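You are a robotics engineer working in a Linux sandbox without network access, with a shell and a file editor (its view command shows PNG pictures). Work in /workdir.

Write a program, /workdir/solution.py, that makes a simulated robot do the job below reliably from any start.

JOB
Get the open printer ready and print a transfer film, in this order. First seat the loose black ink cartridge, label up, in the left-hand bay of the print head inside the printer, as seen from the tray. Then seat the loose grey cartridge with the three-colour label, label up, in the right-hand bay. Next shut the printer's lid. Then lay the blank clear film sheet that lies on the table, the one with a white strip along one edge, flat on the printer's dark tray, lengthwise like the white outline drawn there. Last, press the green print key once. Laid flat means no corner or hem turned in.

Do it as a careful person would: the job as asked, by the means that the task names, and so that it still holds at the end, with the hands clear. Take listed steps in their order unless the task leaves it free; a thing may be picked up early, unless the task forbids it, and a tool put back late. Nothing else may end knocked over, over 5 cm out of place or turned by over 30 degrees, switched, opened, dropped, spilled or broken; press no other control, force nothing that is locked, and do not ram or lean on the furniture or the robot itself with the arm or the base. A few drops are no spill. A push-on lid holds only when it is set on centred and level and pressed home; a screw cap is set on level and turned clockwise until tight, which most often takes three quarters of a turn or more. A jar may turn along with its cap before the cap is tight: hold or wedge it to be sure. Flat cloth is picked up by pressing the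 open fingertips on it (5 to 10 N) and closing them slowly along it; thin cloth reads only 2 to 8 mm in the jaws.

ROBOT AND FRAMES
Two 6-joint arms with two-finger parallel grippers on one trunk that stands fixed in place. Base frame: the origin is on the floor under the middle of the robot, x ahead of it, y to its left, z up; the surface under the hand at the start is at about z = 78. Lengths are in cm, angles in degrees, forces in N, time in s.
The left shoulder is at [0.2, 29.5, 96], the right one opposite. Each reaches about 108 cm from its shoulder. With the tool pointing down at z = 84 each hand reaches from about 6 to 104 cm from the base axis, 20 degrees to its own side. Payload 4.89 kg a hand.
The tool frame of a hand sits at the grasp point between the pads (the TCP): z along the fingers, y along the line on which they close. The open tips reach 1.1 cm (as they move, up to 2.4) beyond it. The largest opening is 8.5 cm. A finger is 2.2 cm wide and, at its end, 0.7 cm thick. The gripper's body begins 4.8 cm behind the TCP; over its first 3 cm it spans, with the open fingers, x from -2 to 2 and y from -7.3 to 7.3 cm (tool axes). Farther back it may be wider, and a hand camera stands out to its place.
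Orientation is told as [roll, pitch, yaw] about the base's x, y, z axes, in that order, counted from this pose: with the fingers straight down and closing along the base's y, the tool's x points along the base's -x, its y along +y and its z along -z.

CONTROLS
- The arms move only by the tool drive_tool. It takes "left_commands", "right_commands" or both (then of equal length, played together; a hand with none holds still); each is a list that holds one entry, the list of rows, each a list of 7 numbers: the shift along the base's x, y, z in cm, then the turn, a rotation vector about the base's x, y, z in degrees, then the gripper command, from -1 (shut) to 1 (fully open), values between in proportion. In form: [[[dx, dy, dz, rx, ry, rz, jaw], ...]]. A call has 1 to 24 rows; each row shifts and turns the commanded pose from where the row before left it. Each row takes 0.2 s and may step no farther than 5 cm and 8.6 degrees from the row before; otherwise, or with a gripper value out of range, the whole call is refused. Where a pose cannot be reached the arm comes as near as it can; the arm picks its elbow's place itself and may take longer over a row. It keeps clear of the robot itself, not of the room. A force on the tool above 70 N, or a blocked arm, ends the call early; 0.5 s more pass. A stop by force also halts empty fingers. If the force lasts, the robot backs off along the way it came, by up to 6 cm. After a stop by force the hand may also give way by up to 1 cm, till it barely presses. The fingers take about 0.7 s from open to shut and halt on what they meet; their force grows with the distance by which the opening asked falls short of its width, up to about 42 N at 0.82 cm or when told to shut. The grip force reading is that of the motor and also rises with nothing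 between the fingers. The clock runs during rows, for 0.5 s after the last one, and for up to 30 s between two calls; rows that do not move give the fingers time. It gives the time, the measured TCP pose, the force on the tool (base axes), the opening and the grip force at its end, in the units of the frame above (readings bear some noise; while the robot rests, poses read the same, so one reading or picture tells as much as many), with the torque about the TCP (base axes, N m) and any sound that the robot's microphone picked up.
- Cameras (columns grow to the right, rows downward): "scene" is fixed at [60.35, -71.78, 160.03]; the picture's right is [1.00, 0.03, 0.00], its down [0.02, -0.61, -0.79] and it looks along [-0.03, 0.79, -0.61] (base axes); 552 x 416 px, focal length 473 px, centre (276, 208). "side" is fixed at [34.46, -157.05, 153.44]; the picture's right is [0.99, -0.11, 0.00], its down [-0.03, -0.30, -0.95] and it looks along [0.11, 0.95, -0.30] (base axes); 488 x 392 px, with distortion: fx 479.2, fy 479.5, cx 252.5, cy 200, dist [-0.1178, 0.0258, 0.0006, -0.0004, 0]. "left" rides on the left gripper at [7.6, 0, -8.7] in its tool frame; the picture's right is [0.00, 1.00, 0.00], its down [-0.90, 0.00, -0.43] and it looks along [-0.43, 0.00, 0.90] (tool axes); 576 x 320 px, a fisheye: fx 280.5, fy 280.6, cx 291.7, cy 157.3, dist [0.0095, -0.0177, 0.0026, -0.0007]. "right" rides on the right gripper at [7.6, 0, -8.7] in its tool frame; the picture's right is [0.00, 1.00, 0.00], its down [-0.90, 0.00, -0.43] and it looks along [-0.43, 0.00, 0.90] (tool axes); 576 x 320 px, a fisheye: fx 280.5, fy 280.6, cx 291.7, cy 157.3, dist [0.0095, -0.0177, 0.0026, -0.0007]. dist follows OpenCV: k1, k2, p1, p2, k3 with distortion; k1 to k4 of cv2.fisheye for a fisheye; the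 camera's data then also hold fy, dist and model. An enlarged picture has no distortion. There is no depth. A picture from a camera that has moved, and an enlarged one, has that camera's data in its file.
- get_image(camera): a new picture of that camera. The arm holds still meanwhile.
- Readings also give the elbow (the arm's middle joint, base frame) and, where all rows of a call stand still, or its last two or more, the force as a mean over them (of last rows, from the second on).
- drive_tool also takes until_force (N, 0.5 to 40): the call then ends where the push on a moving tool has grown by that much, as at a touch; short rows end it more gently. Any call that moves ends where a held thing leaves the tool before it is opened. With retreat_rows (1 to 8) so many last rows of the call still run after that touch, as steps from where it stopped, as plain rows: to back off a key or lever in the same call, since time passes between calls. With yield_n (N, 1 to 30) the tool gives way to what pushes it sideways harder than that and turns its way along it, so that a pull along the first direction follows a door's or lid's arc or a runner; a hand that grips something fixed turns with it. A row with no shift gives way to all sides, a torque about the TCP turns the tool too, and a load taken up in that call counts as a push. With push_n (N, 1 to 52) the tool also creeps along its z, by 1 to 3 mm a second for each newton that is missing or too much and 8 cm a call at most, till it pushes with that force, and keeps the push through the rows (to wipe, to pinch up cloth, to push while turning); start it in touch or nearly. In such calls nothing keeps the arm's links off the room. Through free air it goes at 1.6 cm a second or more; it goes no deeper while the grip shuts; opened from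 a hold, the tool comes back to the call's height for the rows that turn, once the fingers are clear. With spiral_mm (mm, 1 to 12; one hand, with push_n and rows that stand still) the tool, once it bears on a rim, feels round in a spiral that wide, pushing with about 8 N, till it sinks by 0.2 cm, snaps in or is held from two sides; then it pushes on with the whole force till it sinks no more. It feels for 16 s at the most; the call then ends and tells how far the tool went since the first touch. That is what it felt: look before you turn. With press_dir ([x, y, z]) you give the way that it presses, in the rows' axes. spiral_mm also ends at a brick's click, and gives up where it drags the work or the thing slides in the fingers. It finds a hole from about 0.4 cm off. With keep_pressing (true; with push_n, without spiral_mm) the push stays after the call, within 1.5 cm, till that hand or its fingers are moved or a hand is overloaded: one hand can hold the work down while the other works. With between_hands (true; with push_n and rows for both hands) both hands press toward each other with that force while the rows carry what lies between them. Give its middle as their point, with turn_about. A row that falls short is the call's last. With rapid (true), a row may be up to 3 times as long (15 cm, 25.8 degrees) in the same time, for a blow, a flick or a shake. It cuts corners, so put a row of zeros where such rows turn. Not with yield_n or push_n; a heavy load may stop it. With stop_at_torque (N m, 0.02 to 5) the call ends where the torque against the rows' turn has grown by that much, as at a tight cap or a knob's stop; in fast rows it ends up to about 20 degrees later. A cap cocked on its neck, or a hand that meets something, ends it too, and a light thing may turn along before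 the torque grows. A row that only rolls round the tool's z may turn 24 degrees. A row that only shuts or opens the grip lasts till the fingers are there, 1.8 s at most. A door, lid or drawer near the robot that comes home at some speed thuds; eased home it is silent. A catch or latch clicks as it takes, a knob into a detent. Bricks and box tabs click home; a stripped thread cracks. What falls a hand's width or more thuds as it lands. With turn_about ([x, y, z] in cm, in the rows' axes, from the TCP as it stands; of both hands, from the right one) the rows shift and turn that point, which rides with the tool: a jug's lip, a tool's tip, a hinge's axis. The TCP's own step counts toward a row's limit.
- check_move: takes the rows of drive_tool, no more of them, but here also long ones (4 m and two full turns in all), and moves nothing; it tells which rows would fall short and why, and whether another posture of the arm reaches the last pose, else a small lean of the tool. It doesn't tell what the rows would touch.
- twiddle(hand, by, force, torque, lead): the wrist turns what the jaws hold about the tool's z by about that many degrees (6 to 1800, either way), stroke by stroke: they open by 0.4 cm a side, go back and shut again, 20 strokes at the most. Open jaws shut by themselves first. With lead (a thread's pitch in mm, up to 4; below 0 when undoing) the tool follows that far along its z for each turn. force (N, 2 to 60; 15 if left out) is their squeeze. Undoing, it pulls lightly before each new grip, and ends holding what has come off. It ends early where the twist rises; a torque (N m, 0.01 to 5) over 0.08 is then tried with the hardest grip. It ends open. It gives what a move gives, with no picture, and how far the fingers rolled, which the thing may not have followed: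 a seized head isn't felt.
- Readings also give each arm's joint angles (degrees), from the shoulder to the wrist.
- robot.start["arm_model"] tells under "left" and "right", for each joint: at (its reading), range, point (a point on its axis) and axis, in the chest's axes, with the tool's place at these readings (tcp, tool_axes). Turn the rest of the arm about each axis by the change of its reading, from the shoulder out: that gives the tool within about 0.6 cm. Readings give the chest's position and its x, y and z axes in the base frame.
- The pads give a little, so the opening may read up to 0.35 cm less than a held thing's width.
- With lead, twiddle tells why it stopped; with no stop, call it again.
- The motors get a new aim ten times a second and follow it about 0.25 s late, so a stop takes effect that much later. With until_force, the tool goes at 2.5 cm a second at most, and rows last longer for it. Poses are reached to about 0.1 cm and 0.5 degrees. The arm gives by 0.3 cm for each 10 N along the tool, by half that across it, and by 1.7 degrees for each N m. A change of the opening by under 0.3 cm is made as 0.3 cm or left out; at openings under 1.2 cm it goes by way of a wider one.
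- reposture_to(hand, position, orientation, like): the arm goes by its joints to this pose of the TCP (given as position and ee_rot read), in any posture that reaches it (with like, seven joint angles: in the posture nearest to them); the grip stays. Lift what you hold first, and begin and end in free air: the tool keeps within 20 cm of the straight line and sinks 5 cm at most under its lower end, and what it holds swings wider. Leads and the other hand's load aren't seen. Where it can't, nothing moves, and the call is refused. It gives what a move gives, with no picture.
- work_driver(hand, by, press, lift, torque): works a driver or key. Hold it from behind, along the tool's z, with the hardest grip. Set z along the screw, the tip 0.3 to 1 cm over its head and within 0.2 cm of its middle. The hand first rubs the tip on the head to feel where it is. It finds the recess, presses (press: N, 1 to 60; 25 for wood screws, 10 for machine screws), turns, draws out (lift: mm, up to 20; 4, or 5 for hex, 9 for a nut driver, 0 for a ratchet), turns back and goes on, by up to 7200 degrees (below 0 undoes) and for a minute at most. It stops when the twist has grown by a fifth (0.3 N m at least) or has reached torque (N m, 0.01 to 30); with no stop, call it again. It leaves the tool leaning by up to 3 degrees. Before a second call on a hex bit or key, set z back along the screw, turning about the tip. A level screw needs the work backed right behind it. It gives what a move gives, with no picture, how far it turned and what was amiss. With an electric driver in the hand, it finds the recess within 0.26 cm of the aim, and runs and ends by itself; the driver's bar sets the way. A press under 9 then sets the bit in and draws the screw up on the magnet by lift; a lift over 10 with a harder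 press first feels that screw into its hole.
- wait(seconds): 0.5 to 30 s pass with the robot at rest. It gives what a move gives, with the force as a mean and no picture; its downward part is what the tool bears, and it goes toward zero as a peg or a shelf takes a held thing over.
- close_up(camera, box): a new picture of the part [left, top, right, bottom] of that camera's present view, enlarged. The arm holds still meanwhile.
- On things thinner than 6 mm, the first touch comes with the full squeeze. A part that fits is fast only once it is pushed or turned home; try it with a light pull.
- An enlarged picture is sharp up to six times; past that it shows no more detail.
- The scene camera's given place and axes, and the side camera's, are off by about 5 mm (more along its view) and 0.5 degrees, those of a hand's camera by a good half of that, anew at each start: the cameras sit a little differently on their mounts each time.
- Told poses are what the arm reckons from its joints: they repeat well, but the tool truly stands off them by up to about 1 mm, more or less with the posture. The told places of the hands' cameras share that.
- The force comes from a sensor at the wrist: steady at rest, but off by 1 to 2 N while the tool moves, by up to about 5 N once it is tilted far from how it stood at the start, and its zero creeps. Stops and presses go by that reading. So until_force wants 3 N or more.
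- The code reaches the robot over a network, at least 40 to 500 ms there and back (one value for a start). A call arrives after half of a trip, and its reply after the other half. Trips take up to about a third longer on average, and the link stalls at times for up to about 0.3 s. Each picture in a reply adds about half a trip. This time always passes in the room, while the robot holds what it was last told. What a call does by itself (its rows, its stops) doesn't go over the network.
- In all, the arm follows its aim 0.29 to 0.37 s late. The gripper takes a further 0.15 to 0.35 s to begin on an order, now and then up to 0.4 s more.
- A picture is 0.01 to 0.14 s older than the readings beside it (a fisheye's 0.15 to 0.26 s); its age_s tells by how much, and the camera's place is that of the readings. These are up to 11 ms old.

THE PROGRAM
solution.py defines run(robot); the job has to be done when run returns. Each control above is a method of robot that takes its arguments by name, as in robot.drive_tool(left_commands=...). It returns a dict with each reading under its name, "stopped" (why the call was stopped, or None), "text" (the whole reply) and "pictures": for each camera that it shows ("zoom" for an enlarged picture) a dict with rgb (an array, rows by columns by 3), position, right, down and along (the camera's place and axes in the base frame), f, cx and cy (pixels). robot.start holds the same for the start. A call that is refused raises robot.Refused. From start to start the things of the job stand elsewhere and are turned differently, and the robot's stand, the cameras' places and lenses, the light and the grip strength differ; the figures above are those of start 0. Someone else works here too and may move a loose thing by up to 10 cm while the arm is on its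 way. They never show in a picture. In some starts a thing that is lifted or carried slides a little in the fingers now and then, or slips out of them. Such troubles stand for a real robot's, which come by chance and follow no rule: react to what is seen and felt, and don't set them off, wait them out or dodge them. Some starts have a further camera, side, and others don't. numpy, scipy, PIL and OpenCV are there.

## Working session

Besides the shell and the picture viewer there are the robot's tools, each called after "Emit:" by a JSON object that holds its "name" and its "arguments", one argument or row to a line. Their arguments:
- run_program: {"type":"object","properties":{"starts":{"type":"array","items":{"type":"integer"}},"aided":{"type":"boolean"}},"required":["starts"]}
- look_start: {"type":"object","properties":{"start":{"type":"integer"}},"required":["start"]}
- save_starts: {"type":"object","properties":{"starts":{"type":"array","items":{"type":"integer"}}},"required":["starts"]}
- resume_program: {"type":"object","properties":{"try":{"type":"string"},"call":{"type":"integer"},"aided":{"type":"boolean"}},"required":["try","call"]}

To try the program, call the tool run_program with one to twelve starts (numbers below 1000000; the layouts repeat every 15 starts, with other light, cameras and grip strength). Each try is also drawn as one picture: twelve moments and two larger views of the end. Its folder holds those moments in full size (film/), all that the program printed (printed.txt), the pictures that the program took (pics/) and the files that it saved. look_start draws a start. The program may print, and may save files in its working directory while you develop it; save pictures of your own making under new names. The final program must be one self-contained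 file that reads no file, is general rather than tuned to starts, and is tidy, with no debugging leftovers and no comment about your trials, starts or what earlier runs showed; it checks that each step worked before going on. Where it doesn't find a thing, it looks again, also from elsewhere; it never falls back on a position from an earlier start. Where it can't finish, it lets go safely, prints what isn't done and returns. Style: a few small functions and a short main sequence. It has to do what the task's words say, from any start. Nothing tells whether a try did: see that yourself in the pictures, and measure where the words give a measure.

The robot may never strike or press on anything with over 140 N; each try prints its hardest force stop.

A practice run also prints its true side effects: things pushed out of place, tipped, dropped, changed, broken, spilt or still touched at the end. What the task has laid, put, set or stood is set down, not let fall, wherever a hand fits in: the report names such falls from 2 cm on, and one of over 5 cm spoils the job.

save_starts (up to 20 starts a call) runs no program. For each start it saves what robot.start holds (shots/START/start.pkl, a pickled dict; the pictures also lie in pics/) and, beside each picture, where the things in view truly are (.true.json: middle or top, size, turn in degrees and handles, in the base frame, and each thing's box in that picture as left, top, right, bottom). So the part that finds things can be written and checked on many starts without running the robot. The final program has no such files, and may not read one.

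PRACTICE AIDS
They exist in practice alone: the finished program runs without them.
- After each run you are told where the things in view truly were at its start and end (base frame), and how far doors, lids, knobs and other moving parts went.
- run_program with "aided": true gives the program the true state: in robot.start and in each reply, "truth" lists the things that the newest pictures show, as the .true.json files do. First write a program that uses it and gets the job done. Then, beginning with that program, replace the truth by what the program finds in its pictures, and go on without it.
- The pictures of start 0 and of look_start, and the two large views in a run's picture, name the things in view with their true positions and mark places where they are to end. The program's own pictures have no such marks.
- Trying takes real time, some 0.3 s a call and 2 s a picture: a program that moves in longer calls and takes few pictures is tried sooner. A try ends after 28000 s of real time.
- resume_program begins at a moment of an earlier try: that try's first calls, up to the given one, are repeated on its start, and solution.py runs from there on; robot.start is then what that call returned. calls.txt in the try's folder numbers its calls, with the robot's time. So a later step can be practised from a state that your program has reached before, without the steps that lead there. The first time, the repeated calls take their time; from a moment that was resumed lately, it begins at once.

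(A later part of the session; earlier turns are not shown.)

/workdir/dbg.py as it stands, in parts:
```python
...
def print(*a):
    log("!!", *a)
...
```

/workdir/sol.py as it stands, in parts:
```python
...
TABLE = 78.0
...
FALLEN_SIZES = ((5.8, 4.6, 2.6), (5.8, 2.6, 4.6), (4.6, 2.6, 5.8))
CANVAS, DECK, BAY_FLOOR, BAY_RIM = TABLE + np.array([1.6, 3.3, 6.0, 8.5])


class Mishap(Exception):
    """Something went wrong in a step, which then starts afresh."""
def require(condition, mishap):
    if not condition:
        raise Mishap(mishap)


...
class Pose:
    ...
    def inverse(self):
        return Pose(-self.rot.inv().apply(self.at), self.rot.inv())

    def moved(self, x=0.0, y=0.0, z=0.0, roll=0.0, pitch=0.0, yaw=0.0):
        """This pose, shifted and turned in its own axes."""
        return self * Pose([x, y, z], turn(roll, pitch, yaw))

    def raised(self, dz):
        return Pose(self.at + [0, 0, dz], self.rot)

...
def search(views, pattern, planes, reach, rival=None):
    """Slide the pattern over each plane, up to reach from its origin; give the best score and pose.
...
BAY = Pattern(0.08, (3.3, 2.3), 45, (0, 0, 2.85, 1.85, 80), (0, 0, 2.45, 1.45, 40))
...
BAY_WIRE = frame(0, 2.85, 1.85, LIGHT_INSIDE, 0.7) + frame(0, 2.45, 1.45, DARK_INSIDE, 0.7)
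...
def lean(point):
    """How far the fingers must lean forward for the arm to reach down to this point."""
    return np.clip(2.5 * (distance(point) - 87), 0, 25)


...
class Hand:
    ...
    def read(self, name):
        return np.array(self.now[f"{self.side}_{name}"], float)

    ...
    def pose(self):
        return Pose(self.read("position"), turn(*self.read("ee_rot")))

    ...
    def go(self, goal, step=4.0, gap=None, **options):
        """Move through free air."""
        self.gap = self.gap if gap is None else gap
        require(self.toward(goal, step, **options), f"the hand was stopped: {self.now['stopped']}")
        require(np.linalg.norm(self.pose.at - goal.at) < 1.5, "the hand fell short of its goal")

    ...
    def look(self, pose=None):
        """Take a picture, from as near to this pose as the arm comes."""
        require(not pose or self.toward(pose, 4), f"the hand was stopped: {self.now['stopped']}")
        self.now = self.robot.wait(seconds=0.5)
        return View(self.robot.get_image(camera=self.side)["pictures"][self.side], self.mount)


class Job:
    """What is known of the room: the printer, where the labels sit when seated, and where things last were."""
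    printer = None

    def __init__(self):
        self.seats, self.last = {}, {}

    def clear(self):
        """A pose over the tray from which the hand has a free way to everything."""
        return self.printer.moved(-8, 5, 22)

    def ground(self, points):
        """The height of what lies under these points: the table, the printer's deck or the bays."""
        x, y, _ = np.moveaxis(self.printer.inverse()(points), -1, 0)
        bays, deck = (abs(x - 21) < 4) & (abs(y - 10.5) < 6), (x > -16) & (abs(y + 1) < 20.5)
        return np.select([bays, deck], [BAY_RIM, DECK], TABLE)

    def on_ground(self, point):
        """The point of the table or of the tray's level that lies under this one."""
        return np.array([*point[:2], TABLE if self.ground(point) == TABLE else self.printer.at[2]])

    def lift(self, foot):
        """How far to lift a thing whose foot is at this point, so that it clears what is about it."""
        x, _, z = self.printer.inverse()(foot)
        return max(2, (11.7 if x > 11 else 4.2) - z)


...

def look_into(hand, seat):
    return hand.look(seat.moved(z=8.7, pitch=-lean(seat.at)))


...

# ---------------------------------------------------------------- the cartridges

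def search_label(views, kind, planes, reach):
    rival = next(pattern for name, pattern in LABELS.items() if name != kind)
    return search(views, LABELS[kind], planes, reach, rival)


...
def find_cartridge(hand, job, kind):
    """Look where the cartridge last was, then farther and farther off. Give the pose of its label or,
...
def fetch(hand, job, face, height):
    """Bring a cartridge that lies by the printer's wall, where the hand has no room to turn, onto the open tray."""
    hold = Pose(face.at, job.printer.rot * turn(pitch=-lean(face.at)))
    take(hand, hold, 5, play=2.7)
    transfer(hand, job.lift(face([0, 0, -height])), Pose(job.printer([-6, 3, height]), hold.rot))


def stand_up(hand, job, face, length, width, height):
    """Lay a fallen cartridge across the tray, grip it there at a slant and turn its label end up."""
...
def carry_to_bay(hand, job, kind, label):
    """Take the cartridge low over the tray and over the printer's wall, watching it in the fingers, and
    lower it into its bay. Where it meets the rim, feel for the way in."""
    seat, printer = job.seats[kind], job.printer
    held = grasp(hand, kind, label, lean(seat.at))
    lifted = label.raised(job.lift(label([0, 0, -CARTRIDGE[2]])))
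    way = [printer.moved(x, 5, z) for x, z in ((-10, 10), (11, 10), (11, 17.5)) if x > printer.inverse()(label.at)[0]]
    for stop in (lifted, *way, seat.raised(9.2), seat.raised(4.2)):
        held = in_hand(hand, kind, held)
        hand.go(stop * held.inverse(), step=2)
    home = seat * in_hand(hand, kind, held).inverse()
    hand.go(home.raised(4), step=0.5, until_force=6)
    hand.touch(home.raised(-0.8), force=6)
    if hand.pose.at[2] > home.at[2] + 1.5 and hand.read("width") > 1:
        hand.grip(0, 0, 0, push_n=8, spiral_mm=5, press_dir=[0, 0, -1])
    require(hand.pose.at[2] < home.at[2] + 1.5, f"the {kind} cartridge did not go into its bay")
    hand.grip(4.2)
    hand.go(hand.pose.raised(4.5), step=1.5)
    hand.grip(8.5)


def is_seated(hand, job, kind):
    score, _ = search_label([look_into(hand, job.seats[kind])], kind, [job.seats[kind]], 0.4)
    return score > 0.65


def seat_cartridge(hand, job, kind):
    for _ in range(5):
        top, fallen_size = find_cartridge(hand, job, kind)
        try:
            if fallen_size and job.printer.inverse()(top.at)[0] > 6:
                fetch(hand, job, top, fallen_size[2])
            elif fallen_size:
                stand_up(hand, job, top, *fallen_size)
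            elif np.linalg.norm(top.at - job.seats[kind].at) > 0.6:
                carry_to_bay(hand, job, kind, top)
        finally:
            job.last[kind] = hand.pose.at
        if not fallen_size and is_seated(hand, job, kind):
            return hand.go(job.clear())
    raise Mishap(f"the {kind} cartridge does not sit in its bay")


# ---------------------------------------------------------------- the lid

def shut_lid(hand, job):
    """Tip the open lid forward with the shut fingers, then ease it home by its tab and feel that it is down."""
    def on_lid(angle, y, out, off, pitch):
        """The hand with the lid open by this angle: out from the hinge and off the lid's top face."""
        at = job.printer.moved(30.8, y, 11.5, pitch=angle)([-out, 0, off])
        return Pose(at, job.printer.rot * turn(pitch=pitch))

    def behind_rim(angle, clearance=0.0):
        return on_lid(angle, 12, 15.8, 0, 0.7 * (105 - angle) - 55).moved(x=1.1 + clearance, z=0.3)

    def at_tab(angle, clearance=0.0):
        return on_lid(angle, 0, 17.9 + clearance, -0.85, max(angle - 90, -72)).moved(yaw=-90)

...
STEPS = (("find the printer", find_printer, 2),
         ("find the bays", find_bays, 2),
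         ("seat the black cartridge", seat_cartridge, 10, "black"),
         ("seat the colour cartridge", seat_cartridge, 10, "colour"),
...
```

View /workdir/runs/028_start55/film.png

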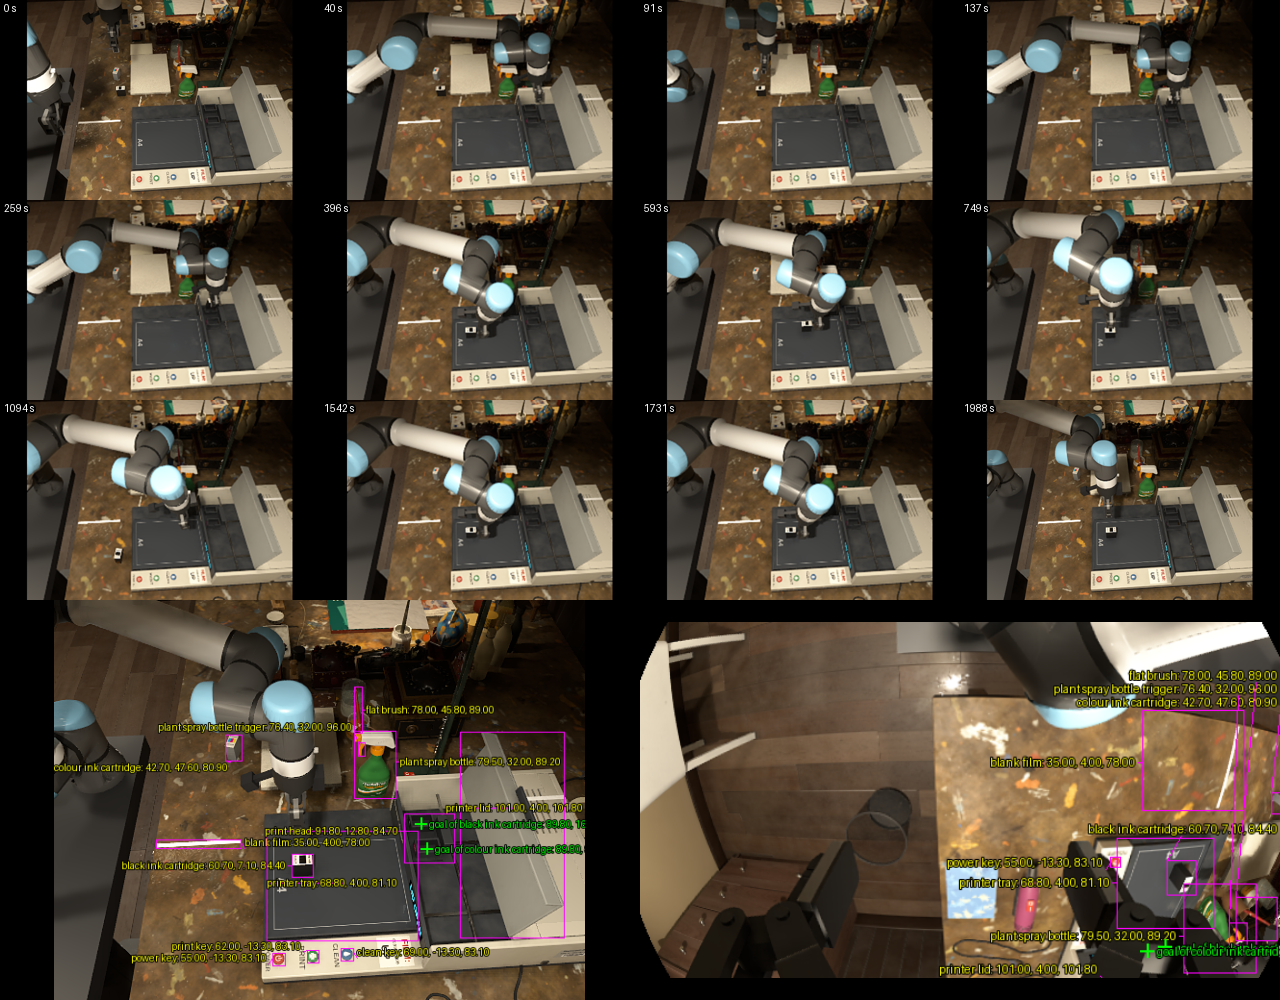

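```bash
cd /workdir && ls runs/028_start55/pics/*left.png | sed -n 1,45p | xargs -n1 basename | tr '\n' ' '; python - <<'E'
from PIL import Image
import glob,json
fs=sorted(glob.glob('/workdir/runs/028_start55/pics/*left.png'))
for i,f in enumerate(fs[:36]):
    j=json.load(open(f[:-3]+'json')); print(i,f[-12:],[round(v,2) for v in j['position']],[round(v,3) for v in j['along']])
sel=[8,9,20,21,22,23]
W,H=576,320
m=Image.new('RGB',(2*W,3*H))
for k,i in enumerate(sel): m.paste(Image.open(fs[i]),((k%2)*W,(k//2)*H))
m.save('/workdir/m.png')
E
```

```text
000_left.png 005_left.png 009_left.png 012_left.png 016_left.png 019_left.png 023_left.png 027_left.png 031_left.png 035_left.png 040_left.png 043_left.png 047_left.png 051_left.png 054_left.png 058_left.png 064_left.png 071_left.png 074_left.png 079_left.png 083_left.png 086_left.png 089_left.png 093_left.png 103_left.png 107_left.png 110_left.png 113_left.png 117_left.png 120_left.png 123_left.png 128_left.png 133_left.png 137_left.png 140_left.png 143_left.png 159_left.png 162_left.png 165_left.png 169_left.png 172_left.png 175_left.png 179_left.png 182_left.png 185_left.png 0 000_left.png [42.23, 25.62, 131.03] [0.43, -0.001, -0.903]
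1 005_left.png [43.18, 5.14, 132.63] [0.551, 0.004, -0.835]
2 009_left.png [56.93, 3.85, 125.1] [0.43, -0.004, -0.903]
3 012_left.png [62.62, -9.7, 103.09] [-0.002, 0.431, -0.902]
4 016_left.png [52.87, 12.04, 103.23] [0.43, -0.004, -0.903]
5 019_left.png [45.36, -2.14, 102.38] [0.868, 0.002, -0.496]
6 023_left.png [72.63, 17.61, 106.07] [-0.003, -0.432, -0.902]
7 027_left.png [69.54, -0.12, 104.78] [0.581, 0.0, -0.814]
8 031_left.png [80.49, 11.22, 105.58] [0.592, 0.002, -0.806]
9 035_left.png [80.96, 18.17, 105.95] [0.556, -0.006, -0.831]
10 040_left.png [37.1, 19.83, 123.21] [0.273, 0.277, -0.921]
11 043_left.png [37.07, 44.57, 123.28] [0.274, -0.278, -0.921]
12 047_left.png [37.51, 32.21, 125.08] [0.265, 0.002, -0.964]
13 051_left.png [43.36, 27.05, 109.31] [0.275, 0.281, -0.92]
14 054_left.png [43.43, 43.21, 109.23] [0.276, -0.28, -0.919]
15 058_left.png [43.68, 35.18, 110.6] [0.26, -0.003, -0.966]
16 064_left.png [54.51, 35.19, 96.96] [-0.552, -0.006, -0.834]
17 071_left.png [54.59, 35.05, 90.94] [-0.555, 0.004, -0.832]
18 074_left.png [54.48, 35.07, 98.87] [-0.539, -0.001, -0.843]
19 079_left.png [49.66, 9.31, 98.93] [0.531, 0.001, -0.847]
20 083_left.png [70.65, 9.12, 99.53] [0.527, 0.002, -0.85]
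21 086_left.png [71.08, 9.1, 107.58] [0.503, -0.003, -0.865]
22 089_left.png [81.19, 18.12, 107.43] [0.509, -0.004, -0.861]
23 093_left.png [81.23, 18.1, 102.44] [0.516, -0.004, -0.856]
24 103_left.png [80.92, 18.28, 105.89] [0.553, -0.002, -0.833]
25 107_left.png [69.53, 4.89, 118.12] [0.638, 0.28, -0.717]
26 110_left.png [72.63, 29.66, 119.72] [0.574, -0.283, -0.769]
27 113_left.png [69.1, 17.2, 120.03] [0.646, -0.002, -0.763]
28 117_left.png [74.86, 9.36, 110.64] [0.7, 0.279, -0.658]
29 120_left.png [76.86, 25.43, 112.02] [0.632, -0.281, -0.722]
30 123_left.png [76.38, 17.29, 113.04] [0.652, 0.002, -0.758]
31 128_left.png [80.58, 17.4, 103.03] [0.552, 0.003, -0.834]
32 133_left.png [80.5, 17.47, 96.92] [0.557, -0.009, -0.83]
33 137_left.png [80.61, 17.31, 107.01] [0.497, -0.001, -0.868]
34 140_left.png [80.9, 18.05, 106.43] [0.529, 0.005, -0.849]
35 143_left.png [80.91, 18.09, 101.19] [0.533, -0.003, -0.846]
```

View /workdir/m.png

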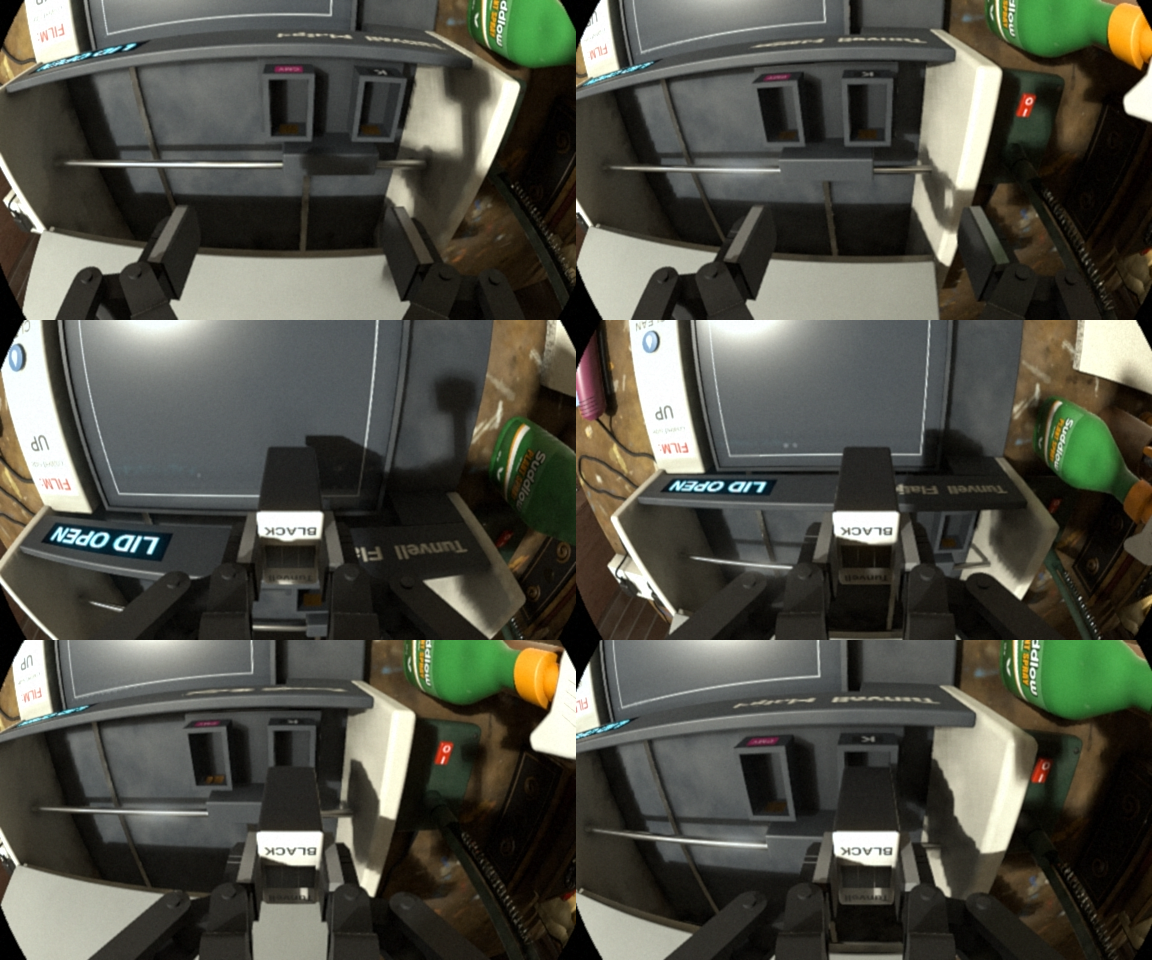

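```bash
cd /workdir && python - <<'E'
from PIL import Image
import glob,json
fs=sorted(glob.glob('/workdir/runs/028_start55/pics/*left.png'))
sel=[24,30,31,33,34,35]
W,H=576,320
m=Image.new('RGB',(2*W,3*H))
for k,i in enumerate(sel): m.paste(Image.open(fs[i]),((k%2)*W,(k//2)*H))
m.save('/workdir/m.png')
E
sed 's/seat_cartridge, 10, "black"/seat_cartridge, 2, "black"/' sol.py > /tmp/s.py; cat /tmp/s.py dbg.py > solution.py
```

```text
(no output)
```

View /workdir/m.png

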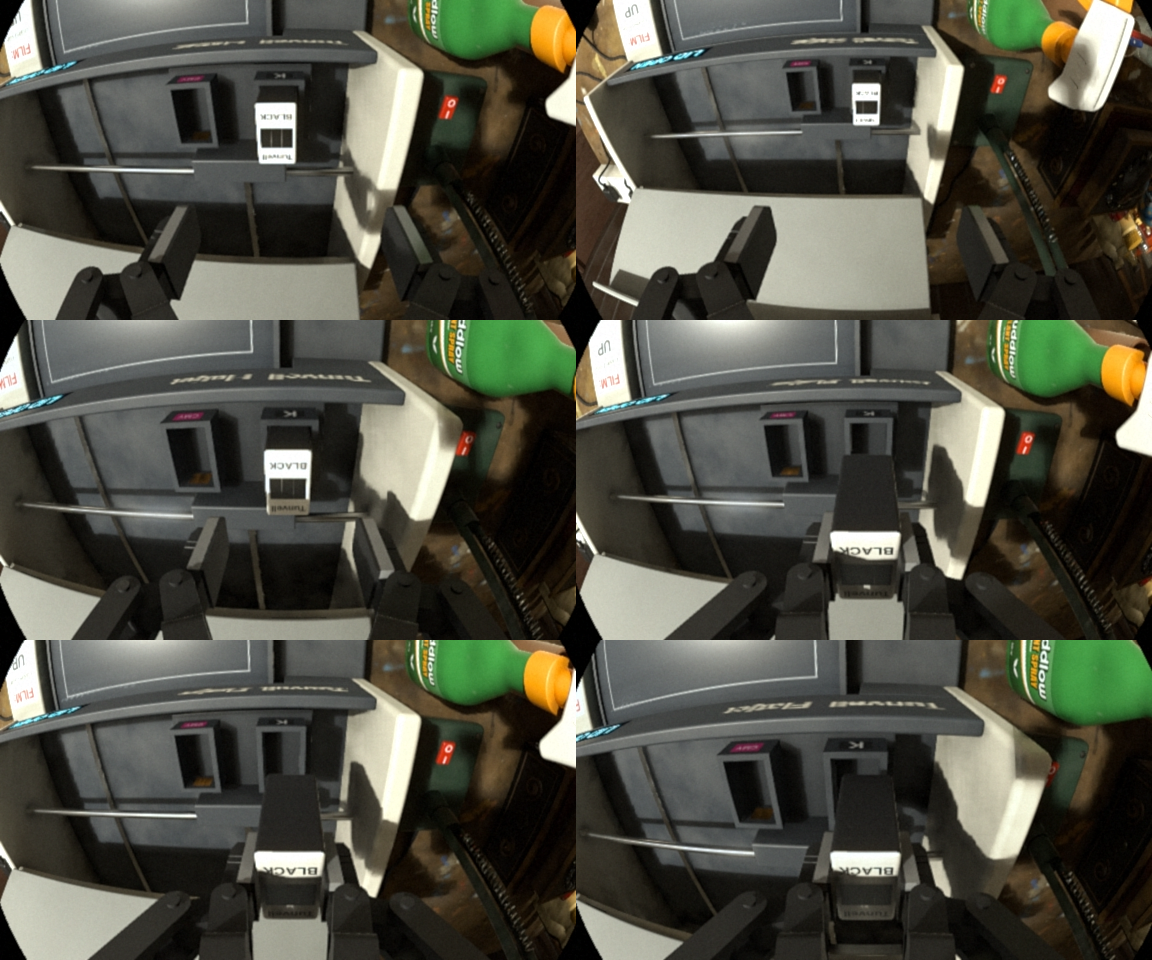

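Emit:
{"name": "run_program", "arguments": {
  "starts": [55,58],
  "aided": true
}}

```text
start 55: the program ran to its end; ended at 479 s after 250 calls; force stops 0; side effects: none; picture: runs/029_start55/film.png
truly, at the start (base frame, cm): black ink cartridge middle [45.7, 34.9, 80.9], turned 90.0 degrees; black cartridge bay top [89.8, 18.0, 84.0], turned -90.0 degrees; colour ink cartridge middle [42.7, 47.6, 80.9], turned -16.0 degrees; colour cartridge bay top [89.8, 11.0, 84.0], turned -90.0 degrees; printer lid middle [101.0, 4.0, 101.8], turned to 105.0 degrees (shut 0.0, open 105.0); blank film middle [35.0, 4.0, 78.0], its own corners [[45.5, -10.9, 78.0], [24.5, -10.9, 78.0], [24.5, 18.8, 78.0], [45.5, 18.8, 78.0]], 100% lying open; printer tray top [68.5, 4.0, 81.5], turned -90.0 degrees; print key middle [62.0, -13.3, 83.1], slid to -0.0 (shut 0.0, open 0.2); plant spray bottle trigger middle [76.4, 32.0, 96.0], turned to -0.0 degrees (shut 0.0, open 20.0)
truly, at the end (base frame, cm): black ink cartridge middle [89.7, 18.0, 86.9], turned -90.0 degrees; black cartridge bay top [89.8, 17.9, 84.0], turned -90.0 degrees; colour ink cartridge middle [89.7, 11.0, 86.9], turned -90.0 degrees; colour cartridge bay top [89.8, 10.9, 84.0], turned -90.0 degrees; printer lid middle [90.4, 4.0, 92.4], turned to -0.0 degrees (shut 0.0, open 105.0); blank film middle [68.7, 4.0, 81.5], its own corners [[54.1, -6.8, 81.5], [53.7, 14.2, 81.5], [83.4, 14.9, 81.5], [83.8, -6.1, 81.5]], 100% lying open; printer tray top [68.6, 4.0, 81.5], turned -90.0 degrees; print key middle [62.0, -13.3, 83.1], slid to -0.0 (shut 0.0, open 0.2); printer tray middle [68.6, 4.0, 81.1], slid to 0.06 (shut 0.0, open 34.8); power key middle [55.0, -13.3, 83.1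], slid to -0.0 (shut 0.0, open 0.2); clean key middle [69.0, -13.3, 83.1], slid to -0.0 (shut 0.0, open 0.2); plant spray bottle trigger middle [76.4, 32.0, 96.0], turned to -0.0 degrees (shut 0.0, open 20.0); plant spray bottle middle [79.5, 32.0, 89.2], turned 0.0 degrees; print head middle [91.8, 14.4, 84.7], slid to 0.04 (shut 0.0, open 21.0); dryer switch middle [65.5, -30.5, 83.6], turned to -11.0 degrees (shut -11.0, open 11.0); craft dryer middle [66.5, -30.5, 80.6], turned -90.0 degrees
truly, parts that move: printer lid turns from 0 (shut) to 105 (open) degrees: 105 at the start, -0 to 105 on the way, -0 at the end; print key slides from 0 (shut) to 2 (open) mm: -0 at the start, -0 to 1.3 on the way, -0 at the end; plant spray bottle trigger turns from 0 (shut) to 20 (open) degrees: -0 at the start, -0 to -0 on the way, -0 at the end; printer tray slides from 0 (shut) to 348 (open) mm: 0 at the start, 0 to 275.7 on the way, 0.6 at the end; clean key slides from 0 (shut) to 2 (open) mm: -0 at the start, -0 to -0 on the way, -0 at the end; power key slides from 0 (shut) to 2 (open) mm: -0 at the start, -0 to -0 on the way, -0 at the end; print head slides from 0 (shut) to 210 (open) mm: 0 at the start, 0 to 209.8 on the way, 0.4 at the end; dryer switch turns from -11 (shut) to 11 (open) degrees: -11 at the start, -11 to -11 on the way, -11 at the end

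start 58: the program ran to its end; ended at 405 s after 217 calls; force stops 0; side effects: none; picture: runs/029_start58/film.png
truly, at the start (base frame, cm): black ink cartridge middle [46.3, 30.1, 80.9], turned -138.0 degrees; colour ink cartridge middle [44.7, 37.9, 80.9], turned 104.0 degrees; colour cartridge bay top [89.8, 6.0, 84.0], turned -90.0 degrees; printer lid middle [101.0, -1.0, 101.8], turned to 105.0 degrees (shut 0.0, open 105.0); blank film middle [35.0, -1.0, 78.0], its own corners [[45.5, -15.9, 78.0], [24.5, -15.9, 78.0], [24.5, 13.8, 78.0], [45.5, 13.8, 78.0]], 100% lying open; printer tray top [68.5, -1.0, 81.5], turned -90.0 degrees; print key middle [62.0, -18.3, 83.1], slid to -0.0 (shut 0.0, open 0.2); plant spray bottle trigger middle [76.4, 27.0, 96.0], turned to -0.0 degrees (shut 0.0, open 20.0); power key middle [55.0, -18.3, 83.1], slid to -0.0 (shut 0.0, open 0.2)
truly, at the end (base frame, cm): black ink cartridge middle [89.8, 13.0, 86.9], turned -90.0 degrees; colour ink cartridge middle [89.9, 6.0, 86.9], turned -90.0 degrees; colour cartridge bay top [89.8, 5.9, 84.0], turned -90.0 degrees; printer lid middle [90.4, -1.0, 92.4], turned to -0.0 degrees (shut 0.0, open 105.0); blank film middle [68.5, -1.1, 81.5], its own corners [[53.8, -11.9, 81.5], [53.4, 9.1, 81.5], [83.1, 9.7, 81.5], [83.5, -11.3, 81.5]], 100% lying open; printer tray top [68.6, -1.0, 81.5], turned -90.0 degrees; print key middle [62.0, -18.3, 83.1], slid to -0.0 (shut 0.0, open 0.2); printer tray middle [68.6, -1.0, 81.1], slid to 0.08 (shut 0.0, open 34.8); power key middle [55.0, -18.3, 83.1], slid to -0.0 (shut 0.0, open 0.2); clean key middle [69.0, -18.3, 83.1], slid to -0.0 (shut 0.0, open 0.2); plant spray bottle trigger middle [76.4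, 27.0, 96.0], turned to -0.0 degrees (shut 0.0, open 20.0); plant spray bottle middle [79.5, 27.0, 89.2], turned 0.0 degrees; print head middle [91.8, 9.4, 84.7], slid to 0.04 (shut 0.0, open 21.0); dryer switch middle [65.5, -35.5, 83.6], turned to -11.0 degrees (shut -11.0, open 11.0); craft dryer middle [66.5, -35.5, 80.6], turned -90.0 degrees
truly, parts that move: printer lid turns from 0 (shut) to 105 (open) degrees: 105 at the start, -0 to 105 on the way, -0 at the end; print key slides from 0 (shut) to 2 (open) mm: -0 at the start, -0 to 1.4 on the way, -0 at the end; plant spray bottle trigger turns from 0 (shut) to 20 (open) degrees: -0 at the start, -0 to -0 on the way, -0 at the end; power key slides from 0 (shut) to 2 (open) mm: -0 at the start, -0 to -0 on the way, -0 at the end; printer tray slides from 0 (shut) to 348 (open) mm: 0 at the start, 0 to 273.1 on the way, 0.8 at the end; clean key slides from 0 (shut) to 2 (open) mm: -0 at the start, -0 to -0 on the way, -0 at the end; print head slides from 0 (shut) to 210 (open) mm: 0 at the start, 0 to 203 on the way, 0.4 at the end; dryer switch turns from -11 (shut) to 11 (open) degrees: -11 at the start, -11 to -11 on the way, -11 at the end
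```

```bash
cd /workdir && cat > ins.py <<'E'
import sys,glob,re,numpy as np
np.set_printoptions(precision=2,suppress=True)
rows=[]
for r in sys.argv[1:]:
  for d in sorted(glob.glob(f'runs/{r}_*')):
    try: L=open(d+'/log.txt').read().split('\n')
    except: continue
    for i,l in enumerate(L):
        if re.match(r'seat_cartridge/carry_to_bay/touch/toward',l):
            P=lambda s: np.array(eval(re.search(r'\[.*?\]',s).group(0)))
            t=lambda s: float(re.search(r' t (\S+)',s).group(1))
            a=P(l); n=L[i+1]
            fit=[x for x in L[max(0,i-4):i] if 'fit' in x][-1]
            pic=[x for x in L[max(0,i-5):i] if 'PIC' in x][-1]
            fp=np.array([float(v) for v in re.search(r'\[(.*?)\]',fit).group(1).split()])
            sp='w 2.' in n
            rows.append(sp)
            if sp: print(d[5:],a,'->',P(n)-a,'%.0fs'%(t(n)-t(l)),fit[-40:],n[n.find('j7')+8:][30:110])
print(np.mean(rows),len(rows))
E
python ins.py 021 022 023 024 025 026 027 029
```

```text
021_start25 [89.42 10.98 91.87] -> [ 0.26  0.12 -2.31] 6s 8 94.09] [-0.1   0.55  0.28] share 0.87  it sank and bears again, or is held from two sides; the commanded pose is now th
021_start32 [84.98 13.05 91.88] -> [ 0.12  0.1  -2.37] 6s 2.85 94.12] [0.   0.26 0.2 ] share 0.83  it sank and bears again, or is held from two sides; the commanded pose is now th
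021_start34 [89.44  5.96 91.61] -> [ 0.15  0.03 -2.36] 6s 7 93.54] [-0.1   1.31 -0.22] share 0.85  it sank and bears again, or is held from two sides; the commanded pose is now th
021_start35 [89.7  18.07 91.85] -> [ 0.25  0.12 -2.29] 6s 5 94.05] [-0.1   0.18  0.19] share 0.79  t sank and bears again, or is held from two sides; the commanded pose is now the
021_start39 [84.89 13.07 91.64] -> [ 0.02 -0.13 -2.34] 5s   94.19] [-0.2   0.06 -0.1 ] share 0.94  it sank and bears again, or is held from two sides; the commanded pose is now th
021_start40 [89.57 11.1  91.85] -> [ 0.19  0.07 -2.35] 6s 8 94.34] [-0.    0.37  0.  ] share 0.87  it sank and bears again, or is held from two sides; the commanded pose is now th
024_start0 [84.58 12.98 91.81] -> [-0.02 -0.06 -2.37] 4s 4 94.01] [-0.1   0.15  0.3 ] share 0.87  it sank and bears again, or is held from two sides; the commanded pose is now th
024_start2 [84.71 13.01 91.79] -> [ 0.09  0.1  -2.33] 6s 5 93.83] [ 0.1  -0.19  0.2 ] share 0.91  it sank and bears again, or is held from two sides; the commanded pose is now th
024_start5 [89.66 18.09 91.85] -> [ 0.16  0.08 -2.3 ] 6s 1 94.08] [ 0.1  -0.11  0.01] share 0.85  t sank and bears again, or is held from two sides; the commanded pose is now the
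024_start5 [89.41 11.02 91.87] -> [ 0.01 -0.07 -2.32] 5s   93.41] [-0.1   2.84 -0.02] share 0.89  it sank and bears again, or is held from two sides; the commanded pose is now th
025_start10 [89.8  17.99 91.93] -> [ 0.18  0.01 -2.32] 5s 4 93.97] [-0.2   0.22  0.08] share 0.83  t sank and bears again, or is held from two sides; the commanded pose is now the
025_start10 [89.63 10.98 91.75] -> [ 0.22  0.11 -2.27] 6s 0.91 93.89] [0.   0.14 0.3 ] share 0.83  it sank and bears again, or is held from two sides; the commanded pose is now th
025_start9 [84.82 13.05 91.93] -> [ 0.09 -0.11 -2.33] 4s 5 94.35] [-0.   -0.05 -0.2 ] share 0.91  it sank and bears again, or is held from two sides; the commanded pose is now th
026_start43 [89.81 13.03 92.07] -> [ 0.27  0.13 -2.33] 6s 3.   94.18] [0.2  0.15 0.32] share 0.87  it sank and bears again, or is held from two sides; the commanded pose is now th
026_start43 [89.78  6.09 92.14] -> [ 0.19  0.06 -2.33] 6s 5.95 94.27] [0.2  0.19 0.44] share 0.81  it sank and bears again, or is held from two sides; the commanded pose is now th
026_start44 [84.79  6.09 91.65] -> [ 0.26  0.06 -2.34] 6s 1 94.04] [ 0.1  -0.29 -0.1 ] share 0.85  it sank and bears again, or is held from two sides; the commanded pose is now th
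026_start46 [84.74 13.14 92.31] -> [ 0.24  0.08 -2.36] 6s 1 93.5 ] [-0.2   0.41 -0.1 ] share 0.91  it sank and bears again, or is held from two sides; the commanded pose is now th
026_start49 [89.34  5.93 91.87] -> [ 0.17  0.11 -2.31] 6s 6.11 93.88] [0.2  1.39 0.24] share 0.83  it sank and bears again, or is held from two sides; the commanded pose is now th
026_start54 [84.97 12.82 91.76] -> [ 0.11  0.11 -2.35] 6s 9 94.18] [-0.1   0.04 -0.3 ] share 0.91  it sank and bears again, or is held from two sides; the commanded pose is now th
027_start13 [89.53 13.08 91.84] -> [ 0.29 -0.07 -2.3 ] 11s 2 94.07] [-0.1   0.34 -0.02] share 0.91  it sank and bears again, or is held from two sides; the commanded pose is now th
027_start13 [89.75  5.99 91.72] -> [ 0.18  0.06 -2.31] 6s 1 94.03] [-0.2   0.23 -0.04] share 0.89  it sank and bears again, or is held from two sides; the commanded pose is now th
027_start28 [89.46 13.03 91.77] -> [ 0.18  0.14 -2.36] 6s 2.95 93.9 ] [ 0.   0.5 -0.2] share 0.85  it sank and bears again, or is held from two sides; the commanded pose is now th
027_start28 [89.65  6.1  91.62] -> [ 0.25  0.05 -2.31] 6s 4 93.64] [ 0.1   1.7  -0.18] share 0.85  it sank and bears again, or is held from two sides; the commanded pose is now th
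029_start58 [89.47 12.89 91.8 ] -> [ 0.05  0.11 -2.39] 6s   94.08] [ 0.2   0.27 -0.17] share 0.89  it sank and bears again, or is held from two sides; the commanded pose is now th
029_start58 [89.65  5.96 91.7 ] -> [ 0.16 -0.32 -2.31] 8s 5 94.13] [-0.2   0.51 -0.24] share 0.89  it sank and bears again, or is held from two sides; the commanded pose is now th
0.32894736842105265 76
```

```bash
cd /workdir && cat > ins2.py <<'E'
import sys,glob,re,pickle,numpy as np
np.set_printoptions(precision=2,suppress=True,linewidth=200)
V=lambda s: np.array([float(v) for v in re.search(r'\[(.*?)\]',s).group(1).replace(',',' ').split()])
R=[]
for r in sys.argv[1:]:
  for d in sorted(glob.glob(f'runs/{r}_*')):
    try: L=open(d+'/log.txt').read().split('\n')
    except: continue
    bays=[V(l) for l in L if l.startswith('  fit find_bays')]
    for i,l in enumerate(L):
        if re.match(r'seat_cartridge/carry_to_bay/touch/toward',l):
            a=V(l); n=L[i+1]; sp='w 2.' in n
            fit=[x for x in L[max(0,i-4):i] if 'fit' in x][-1]
            pic=[x for x in L[max(0,i-5):i] if 'PIC' in x][-1]
            k=int(pic.split()[1]); P=pickle.load(open(d+'/%03d.pkl'%k,'rb'))
            fp=V(fit); bay=min(bays,key=lambda b:abs(b[1]-fp[1]))
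            tb=np.array([round(bay[0]/5)*5-0.2,round(bay[1])])
            T=[v for kk,v in P['truth'].items() if 'ink c' in kk and abs(v['centre'][1]-fp[1])<1 and abs(v['centre'][0]-fp[0])<1.5]
            if not T: continue
            pitch=float(re.findall(r'\[(.*?)\]',fit)[1].split()[1])
            foot=fp[:2]-[5.8*np.sin(np.radians(pitch)),0]; mid=fp[:2]-[2.9*np.sin(np.radians(pitch)),0]
            tc=np.array(T[0]['centre'])
            pre=V(L[i-1]); 
            R.append([sp,*(bay[:2]-tb),*(mid-tc[:2]),fp[2]-2.9-tc[2],pitch,T[0].get('tilt') or 0,*(a-pre)[:2],bay[0]])
R=np.array(R,float)
print('spiral, bay err xy, held err xy z, pitch, true tilt, descent drift xy, bay x')
for name,s in (('all',R),('direct',R[R[:,0]==0]),('spiral',R[R[:,0]==1]),('near',R[R[:,-1]<87]),('far',R[R[:,-1]>87])):
    print(name,len(s),s.mean(0),'\n      sd',s.std(0))
print(R[R[:,0]==1])
E
python ins2.py 021 022 023 024 025 026 027 029
```

```text
spiral, bay err xy, held err xy z, pitch, true tilt, descent drift xy, bay x
all 76 [ 0.33 -0.04 -0.02  0.05 -0.03  0.04  0.22  1.36  0.02  0.   86.73] 
      sd [0.47 0.15 0.11 0.15 0.11 0.16 0.53 0.66 0.05 0.07 2.44]
direct 51 [ 0.   -0.04 -0.01  0.05 -0.02  0.04  0.11  1.18  0.03 -0.   86.04] 
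      sd [0.   0.15 0.11 0.16 0.11 0.16 0.39 0.47 0.05 0.07 2.21]
spiral 25 [ 1.   -0.06 -0.04  0.06 -0.05  0.03  0.45  1.72 -0.01  0.02 88.14] 
      sd [0.   0.14 0.1  0.14 0.11 0.15 0.67 0.83 0.03 0.06 2.26]
near 46 [ 0.17 -0.03 -0.03  0.04 -0.04  0.03  0.03  1.07  0.02 -0.   84.77] 
      sd [0.38 0.15 0.12 0.16 0.11 0.16 0.31 0.32 0.05 0.08 0.15]
far 30 [ 0.57 -0.06 -0.    0.07 -0.01  0.04  0.51  1.8   0.01  0.01 89.74] 
      sd [0.5  0.14 0.09 0.14 0.1  0.15 0.64 0.79 0.05 0.05 0.14]
[[ 1.    0.05 -0.11  0.23 -0.12  0.09  0.55  2.    0.    0.   89.85]
 [ 1.   -0.12 -0.18  0.01 -0.15  0.02  0.26  1.   -0.03  0.   84.68]
 [ 1.   -0.19  0.11  0.01  0.17 -0.16  1.31  3.   -0.01  0.   89.61]
 [ 1.   -0.1   0.14  0.04  0.15 -0.05  0.18  2.    0.    0.03 89.7 ]
 [ 1.    0.14 -0.14  0.27 -0.1   0.09  0.06  1.   -0.01  0.13 84.94]
 [ 1.   -0.26  0.01 -0.14 -0.02  0.34  0.37  2.    0.01  0.   89.54]
 [ 1.    0.14 -0.03  0.21 -0.06 -0.09  0.15  1.   -0.01 -0.09 84.94]
 [ 1.    0.09 -0.09  0.15 -0.05 -0.27 -0.19  1.   -0.02  0.11 84.89]
 [ 1.   -0.22 -0.01 -0.06 -0.09  0.08 -0.11  1.   -0.07 -0.01 89.58]
 [ 1.   -0.22 -0.02 -0.18  0.    0.11  2.84  4.    0.01  0.02 89.58]
 [ 1.   -0.15 -0.07 -0.08 -0.06 -0.13  0.22  1.    0.02 -0.13 89.65]
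 [ 1.   -0.14 -0.09 -0.04 -0.09 -0.11  0.14  2.   -0.04  0.   89.66]
 [ 1.    0.1   0.02  0.18 -0.05  0.25 -0.05  1.   -0.04  0.13 84.9 ]
 [ 1.    0.11 -0.03  0.28  0.    0.28  0.15  2.   -0.03 -0.01 89.91]
 [ 1.    0.08 -0.01  0.22 -0.05  0.27  0.19  2.   -0.02  0.04 89.88]
 [ 1.   -0.14 -0.12 -0.08 -0.19 -0.06 -0.29  1.   -0.02  0.04 84.66]
 [ 1.    0.16  0.    0.2   0.01 -0.1   0.41  1.    0.    0.12 84.96]
 [ 1.    0.09  0.13  0.23  0.11  0.08  1.39  3.    0.   -0.01 89.89]
 [ 1.    0.05 -0.3   0.21 -0.31  0.08  0.04  1.    0.04 -0.03 84.85]
 [ 1.   -0.15 -0.13  0.06 -0.18  0.07  0.34  1.    0.01  0.08 89.65]
 [ 1.   -0.14 -0.13 -0.02 -0.09  0.03  0.23  2.   -0.02 -0.02 89.66]
 [ 1.   -0.13 -0.02 -0.05 -0.05 -0.1   0.5   2.   -0.07  0.   89.67]
 [ 1.   -0.13  0.01  0.   -0.06 -0.16  1.7   3.    0.02  0.   89.67]
 [ 1.   -0.23  0.06 -0.03  0.1   0.18  0.27  1.    0.   -0.03 89.57]
 [ 1.   -0.22  0.08 -0.09  0.05  0.13  0.51  2.   -0.01  0.02 89.58]]
```

```bash
cd /workdir && for r in 021 022 026; do python sm.py $r | grep "min:" | awk '{print $6,$17,$18}' | sort | uniq | head -4; done; grep -h "fit find_bays" runs/02*/log.txt | awk '{print $NF}' | sort | head -3;  grep -h "search.*is_seated" runs/02*/log.txt | awk '{print $3}' | sort | head -5
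python - <<'E'
s=open('sol.py').read()
def rep(a,b):
    global s
    assert s.count(a)==1,a
    s=s.replace(a,b)
rep('''CANVAS, DECK, BAY_FLOOR, BAY_RIM = TABLE + np.array([1.6, 3.3, 6.0, 8.5])
''','''CANVAS, DECK, BAY_FLOOR, BAY_RIM = TABLE + np.array([1.6, 3.3, 6.0, 8.5])
BAY_SIDE = {"black": 3.5, "colour": -3.5}
''')
rep('''    """What is known of the room: the printer, where the labels sit when seated, and where things last were."""
    printer = None

    def __init__(self):
        self.seats, self.last = {}, {}
''','''    """What is known of the room: the printer, its print head at the height of the seated labels, and
    where the loose things last were."""

    def __init__(self):
        self.printer, self.head, self.last = None, None, {}
''')
rep(s[s.index('def look_into(hand, seat):'):s.index('# ---------------------------------------------------------------- the cartridges')],'')
rep('''    seat, printer = job.seats[kind], job.printer
''','''    seat, printer = job.head.moved(0.1, BAY_SIDE[kind]), job.printer
''')
rep(s[s.index('def is_seated(hand, job, kind):'):s.index('# ---------------------------------------------------------------- the lid')],
'''def is_seated(hand, job, kind):
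    """Look into the cartridge's bay. If that is empty, note where it is now, for the print head slides."""
    seat = (job.head or job.printer.moved(21.3, 10.5, 8.3)).moved(y=BAY_SIDE[kind])
    for aside in (0, -3):
        view = hand.look(seat.moved(y=aside, z=8.7, pitch=-lean(seat.at)))
        seated = search_label([view], kind, [seat], 2)[0] > 0.65
        _, rim = search([view], BAY, [seat.raised(-3.3)], 2.5)
        rim, _, share = fit([view], BAY_WIRE, rim, "x y", (3, 2))
        if share > 0.75:
            job.head = rim.moved(y=-BAY_SIDE[kind], z=3.3)
        if seated or share > 0.75:
            break
    hand.go(job.clear())
    require(seated or job.head, "the bays of the print head were not made out")
    return seated


def seat_cartridge(hand, job, kind):
    fallen_size = None
    for _ in range(6):
        if not fallen_size and is_seated(hand, job, kind):
            return
        top, fallen_size = find_cartridge(hand, job, kind)
        try:
            if not fallen_size:
                carry_to_bay(hand, job, kind, top)
            elif job.printer.inverse()(top.at)[0] > 6:
                fetch(hand, job, top, fallen_size[2])
            else:
                stand_up(hand, job, top, *fallen_size)
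        finally:
            job.last[kind] = hand.pose.at
    raise Mishap(f"the {kind} cartridge does not sit in its bay")


''')
rep('''         ("find the bays", find_bays, 2),
''','')
open('sol.py','w').write(s)
E
grep -n "seats\|look_into\|find_bays" sol.py; sed -n '/^def find_printer/,/^def search_label/p' sol.py
```

```text
0.96 0.92 strip
0.98 0.86 strip
0.98 0.9 strip
0.98 0.91 strip
None None strip
0.98 0.85 strip
0.98 0.89 strip
0.98 0.9 strip
1.0 0.89 strip
0.96
0.96
0.98
0.85
0.86
0.86
0.88
0.88
def find_printer(hand, job):
    """Find the tray, then fit the printer's pose and the camera's mount to its outline seen from all round."""
    for y in (5, -15, 25):
        view = hand.look(Pose([52, y, 125], turn(pitch=-8)))
        score, printer = search([view], PRINTER, level_planes([62, y], [TABLE + TRAY_HEIGHT], range(-30, 31, 5)), 30)
        if score > 0.33:
            break
    require(score > 0.33, "the printer was not found")
    views = [hand.look(printer.moved(x, y, z, 0, pitch, yaw)) for x, y, z, pitch, yaw in (
        (-4, 0, 35, 0, 0), (-6, -6, 13, 0, 90), (-8, 8, 13, 0, 0), (-12, -6, 18, -35, 0), (4, 6, 16, 0, -90),
        (10, -4, 16, -10, 0))]
    printer, mount, share = fit(views, OUTLINE_WIRE, printer, "x y z yaw", (14, 6, 2.5), mount_too=True)
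    require(share > 0.6, "the outline on the tray was not made out")
    job.printer, hand.mount = printer, mount


# ---------------------------------------------------------------- the cartridges

def search_label(views, kind, planes, reach):
```

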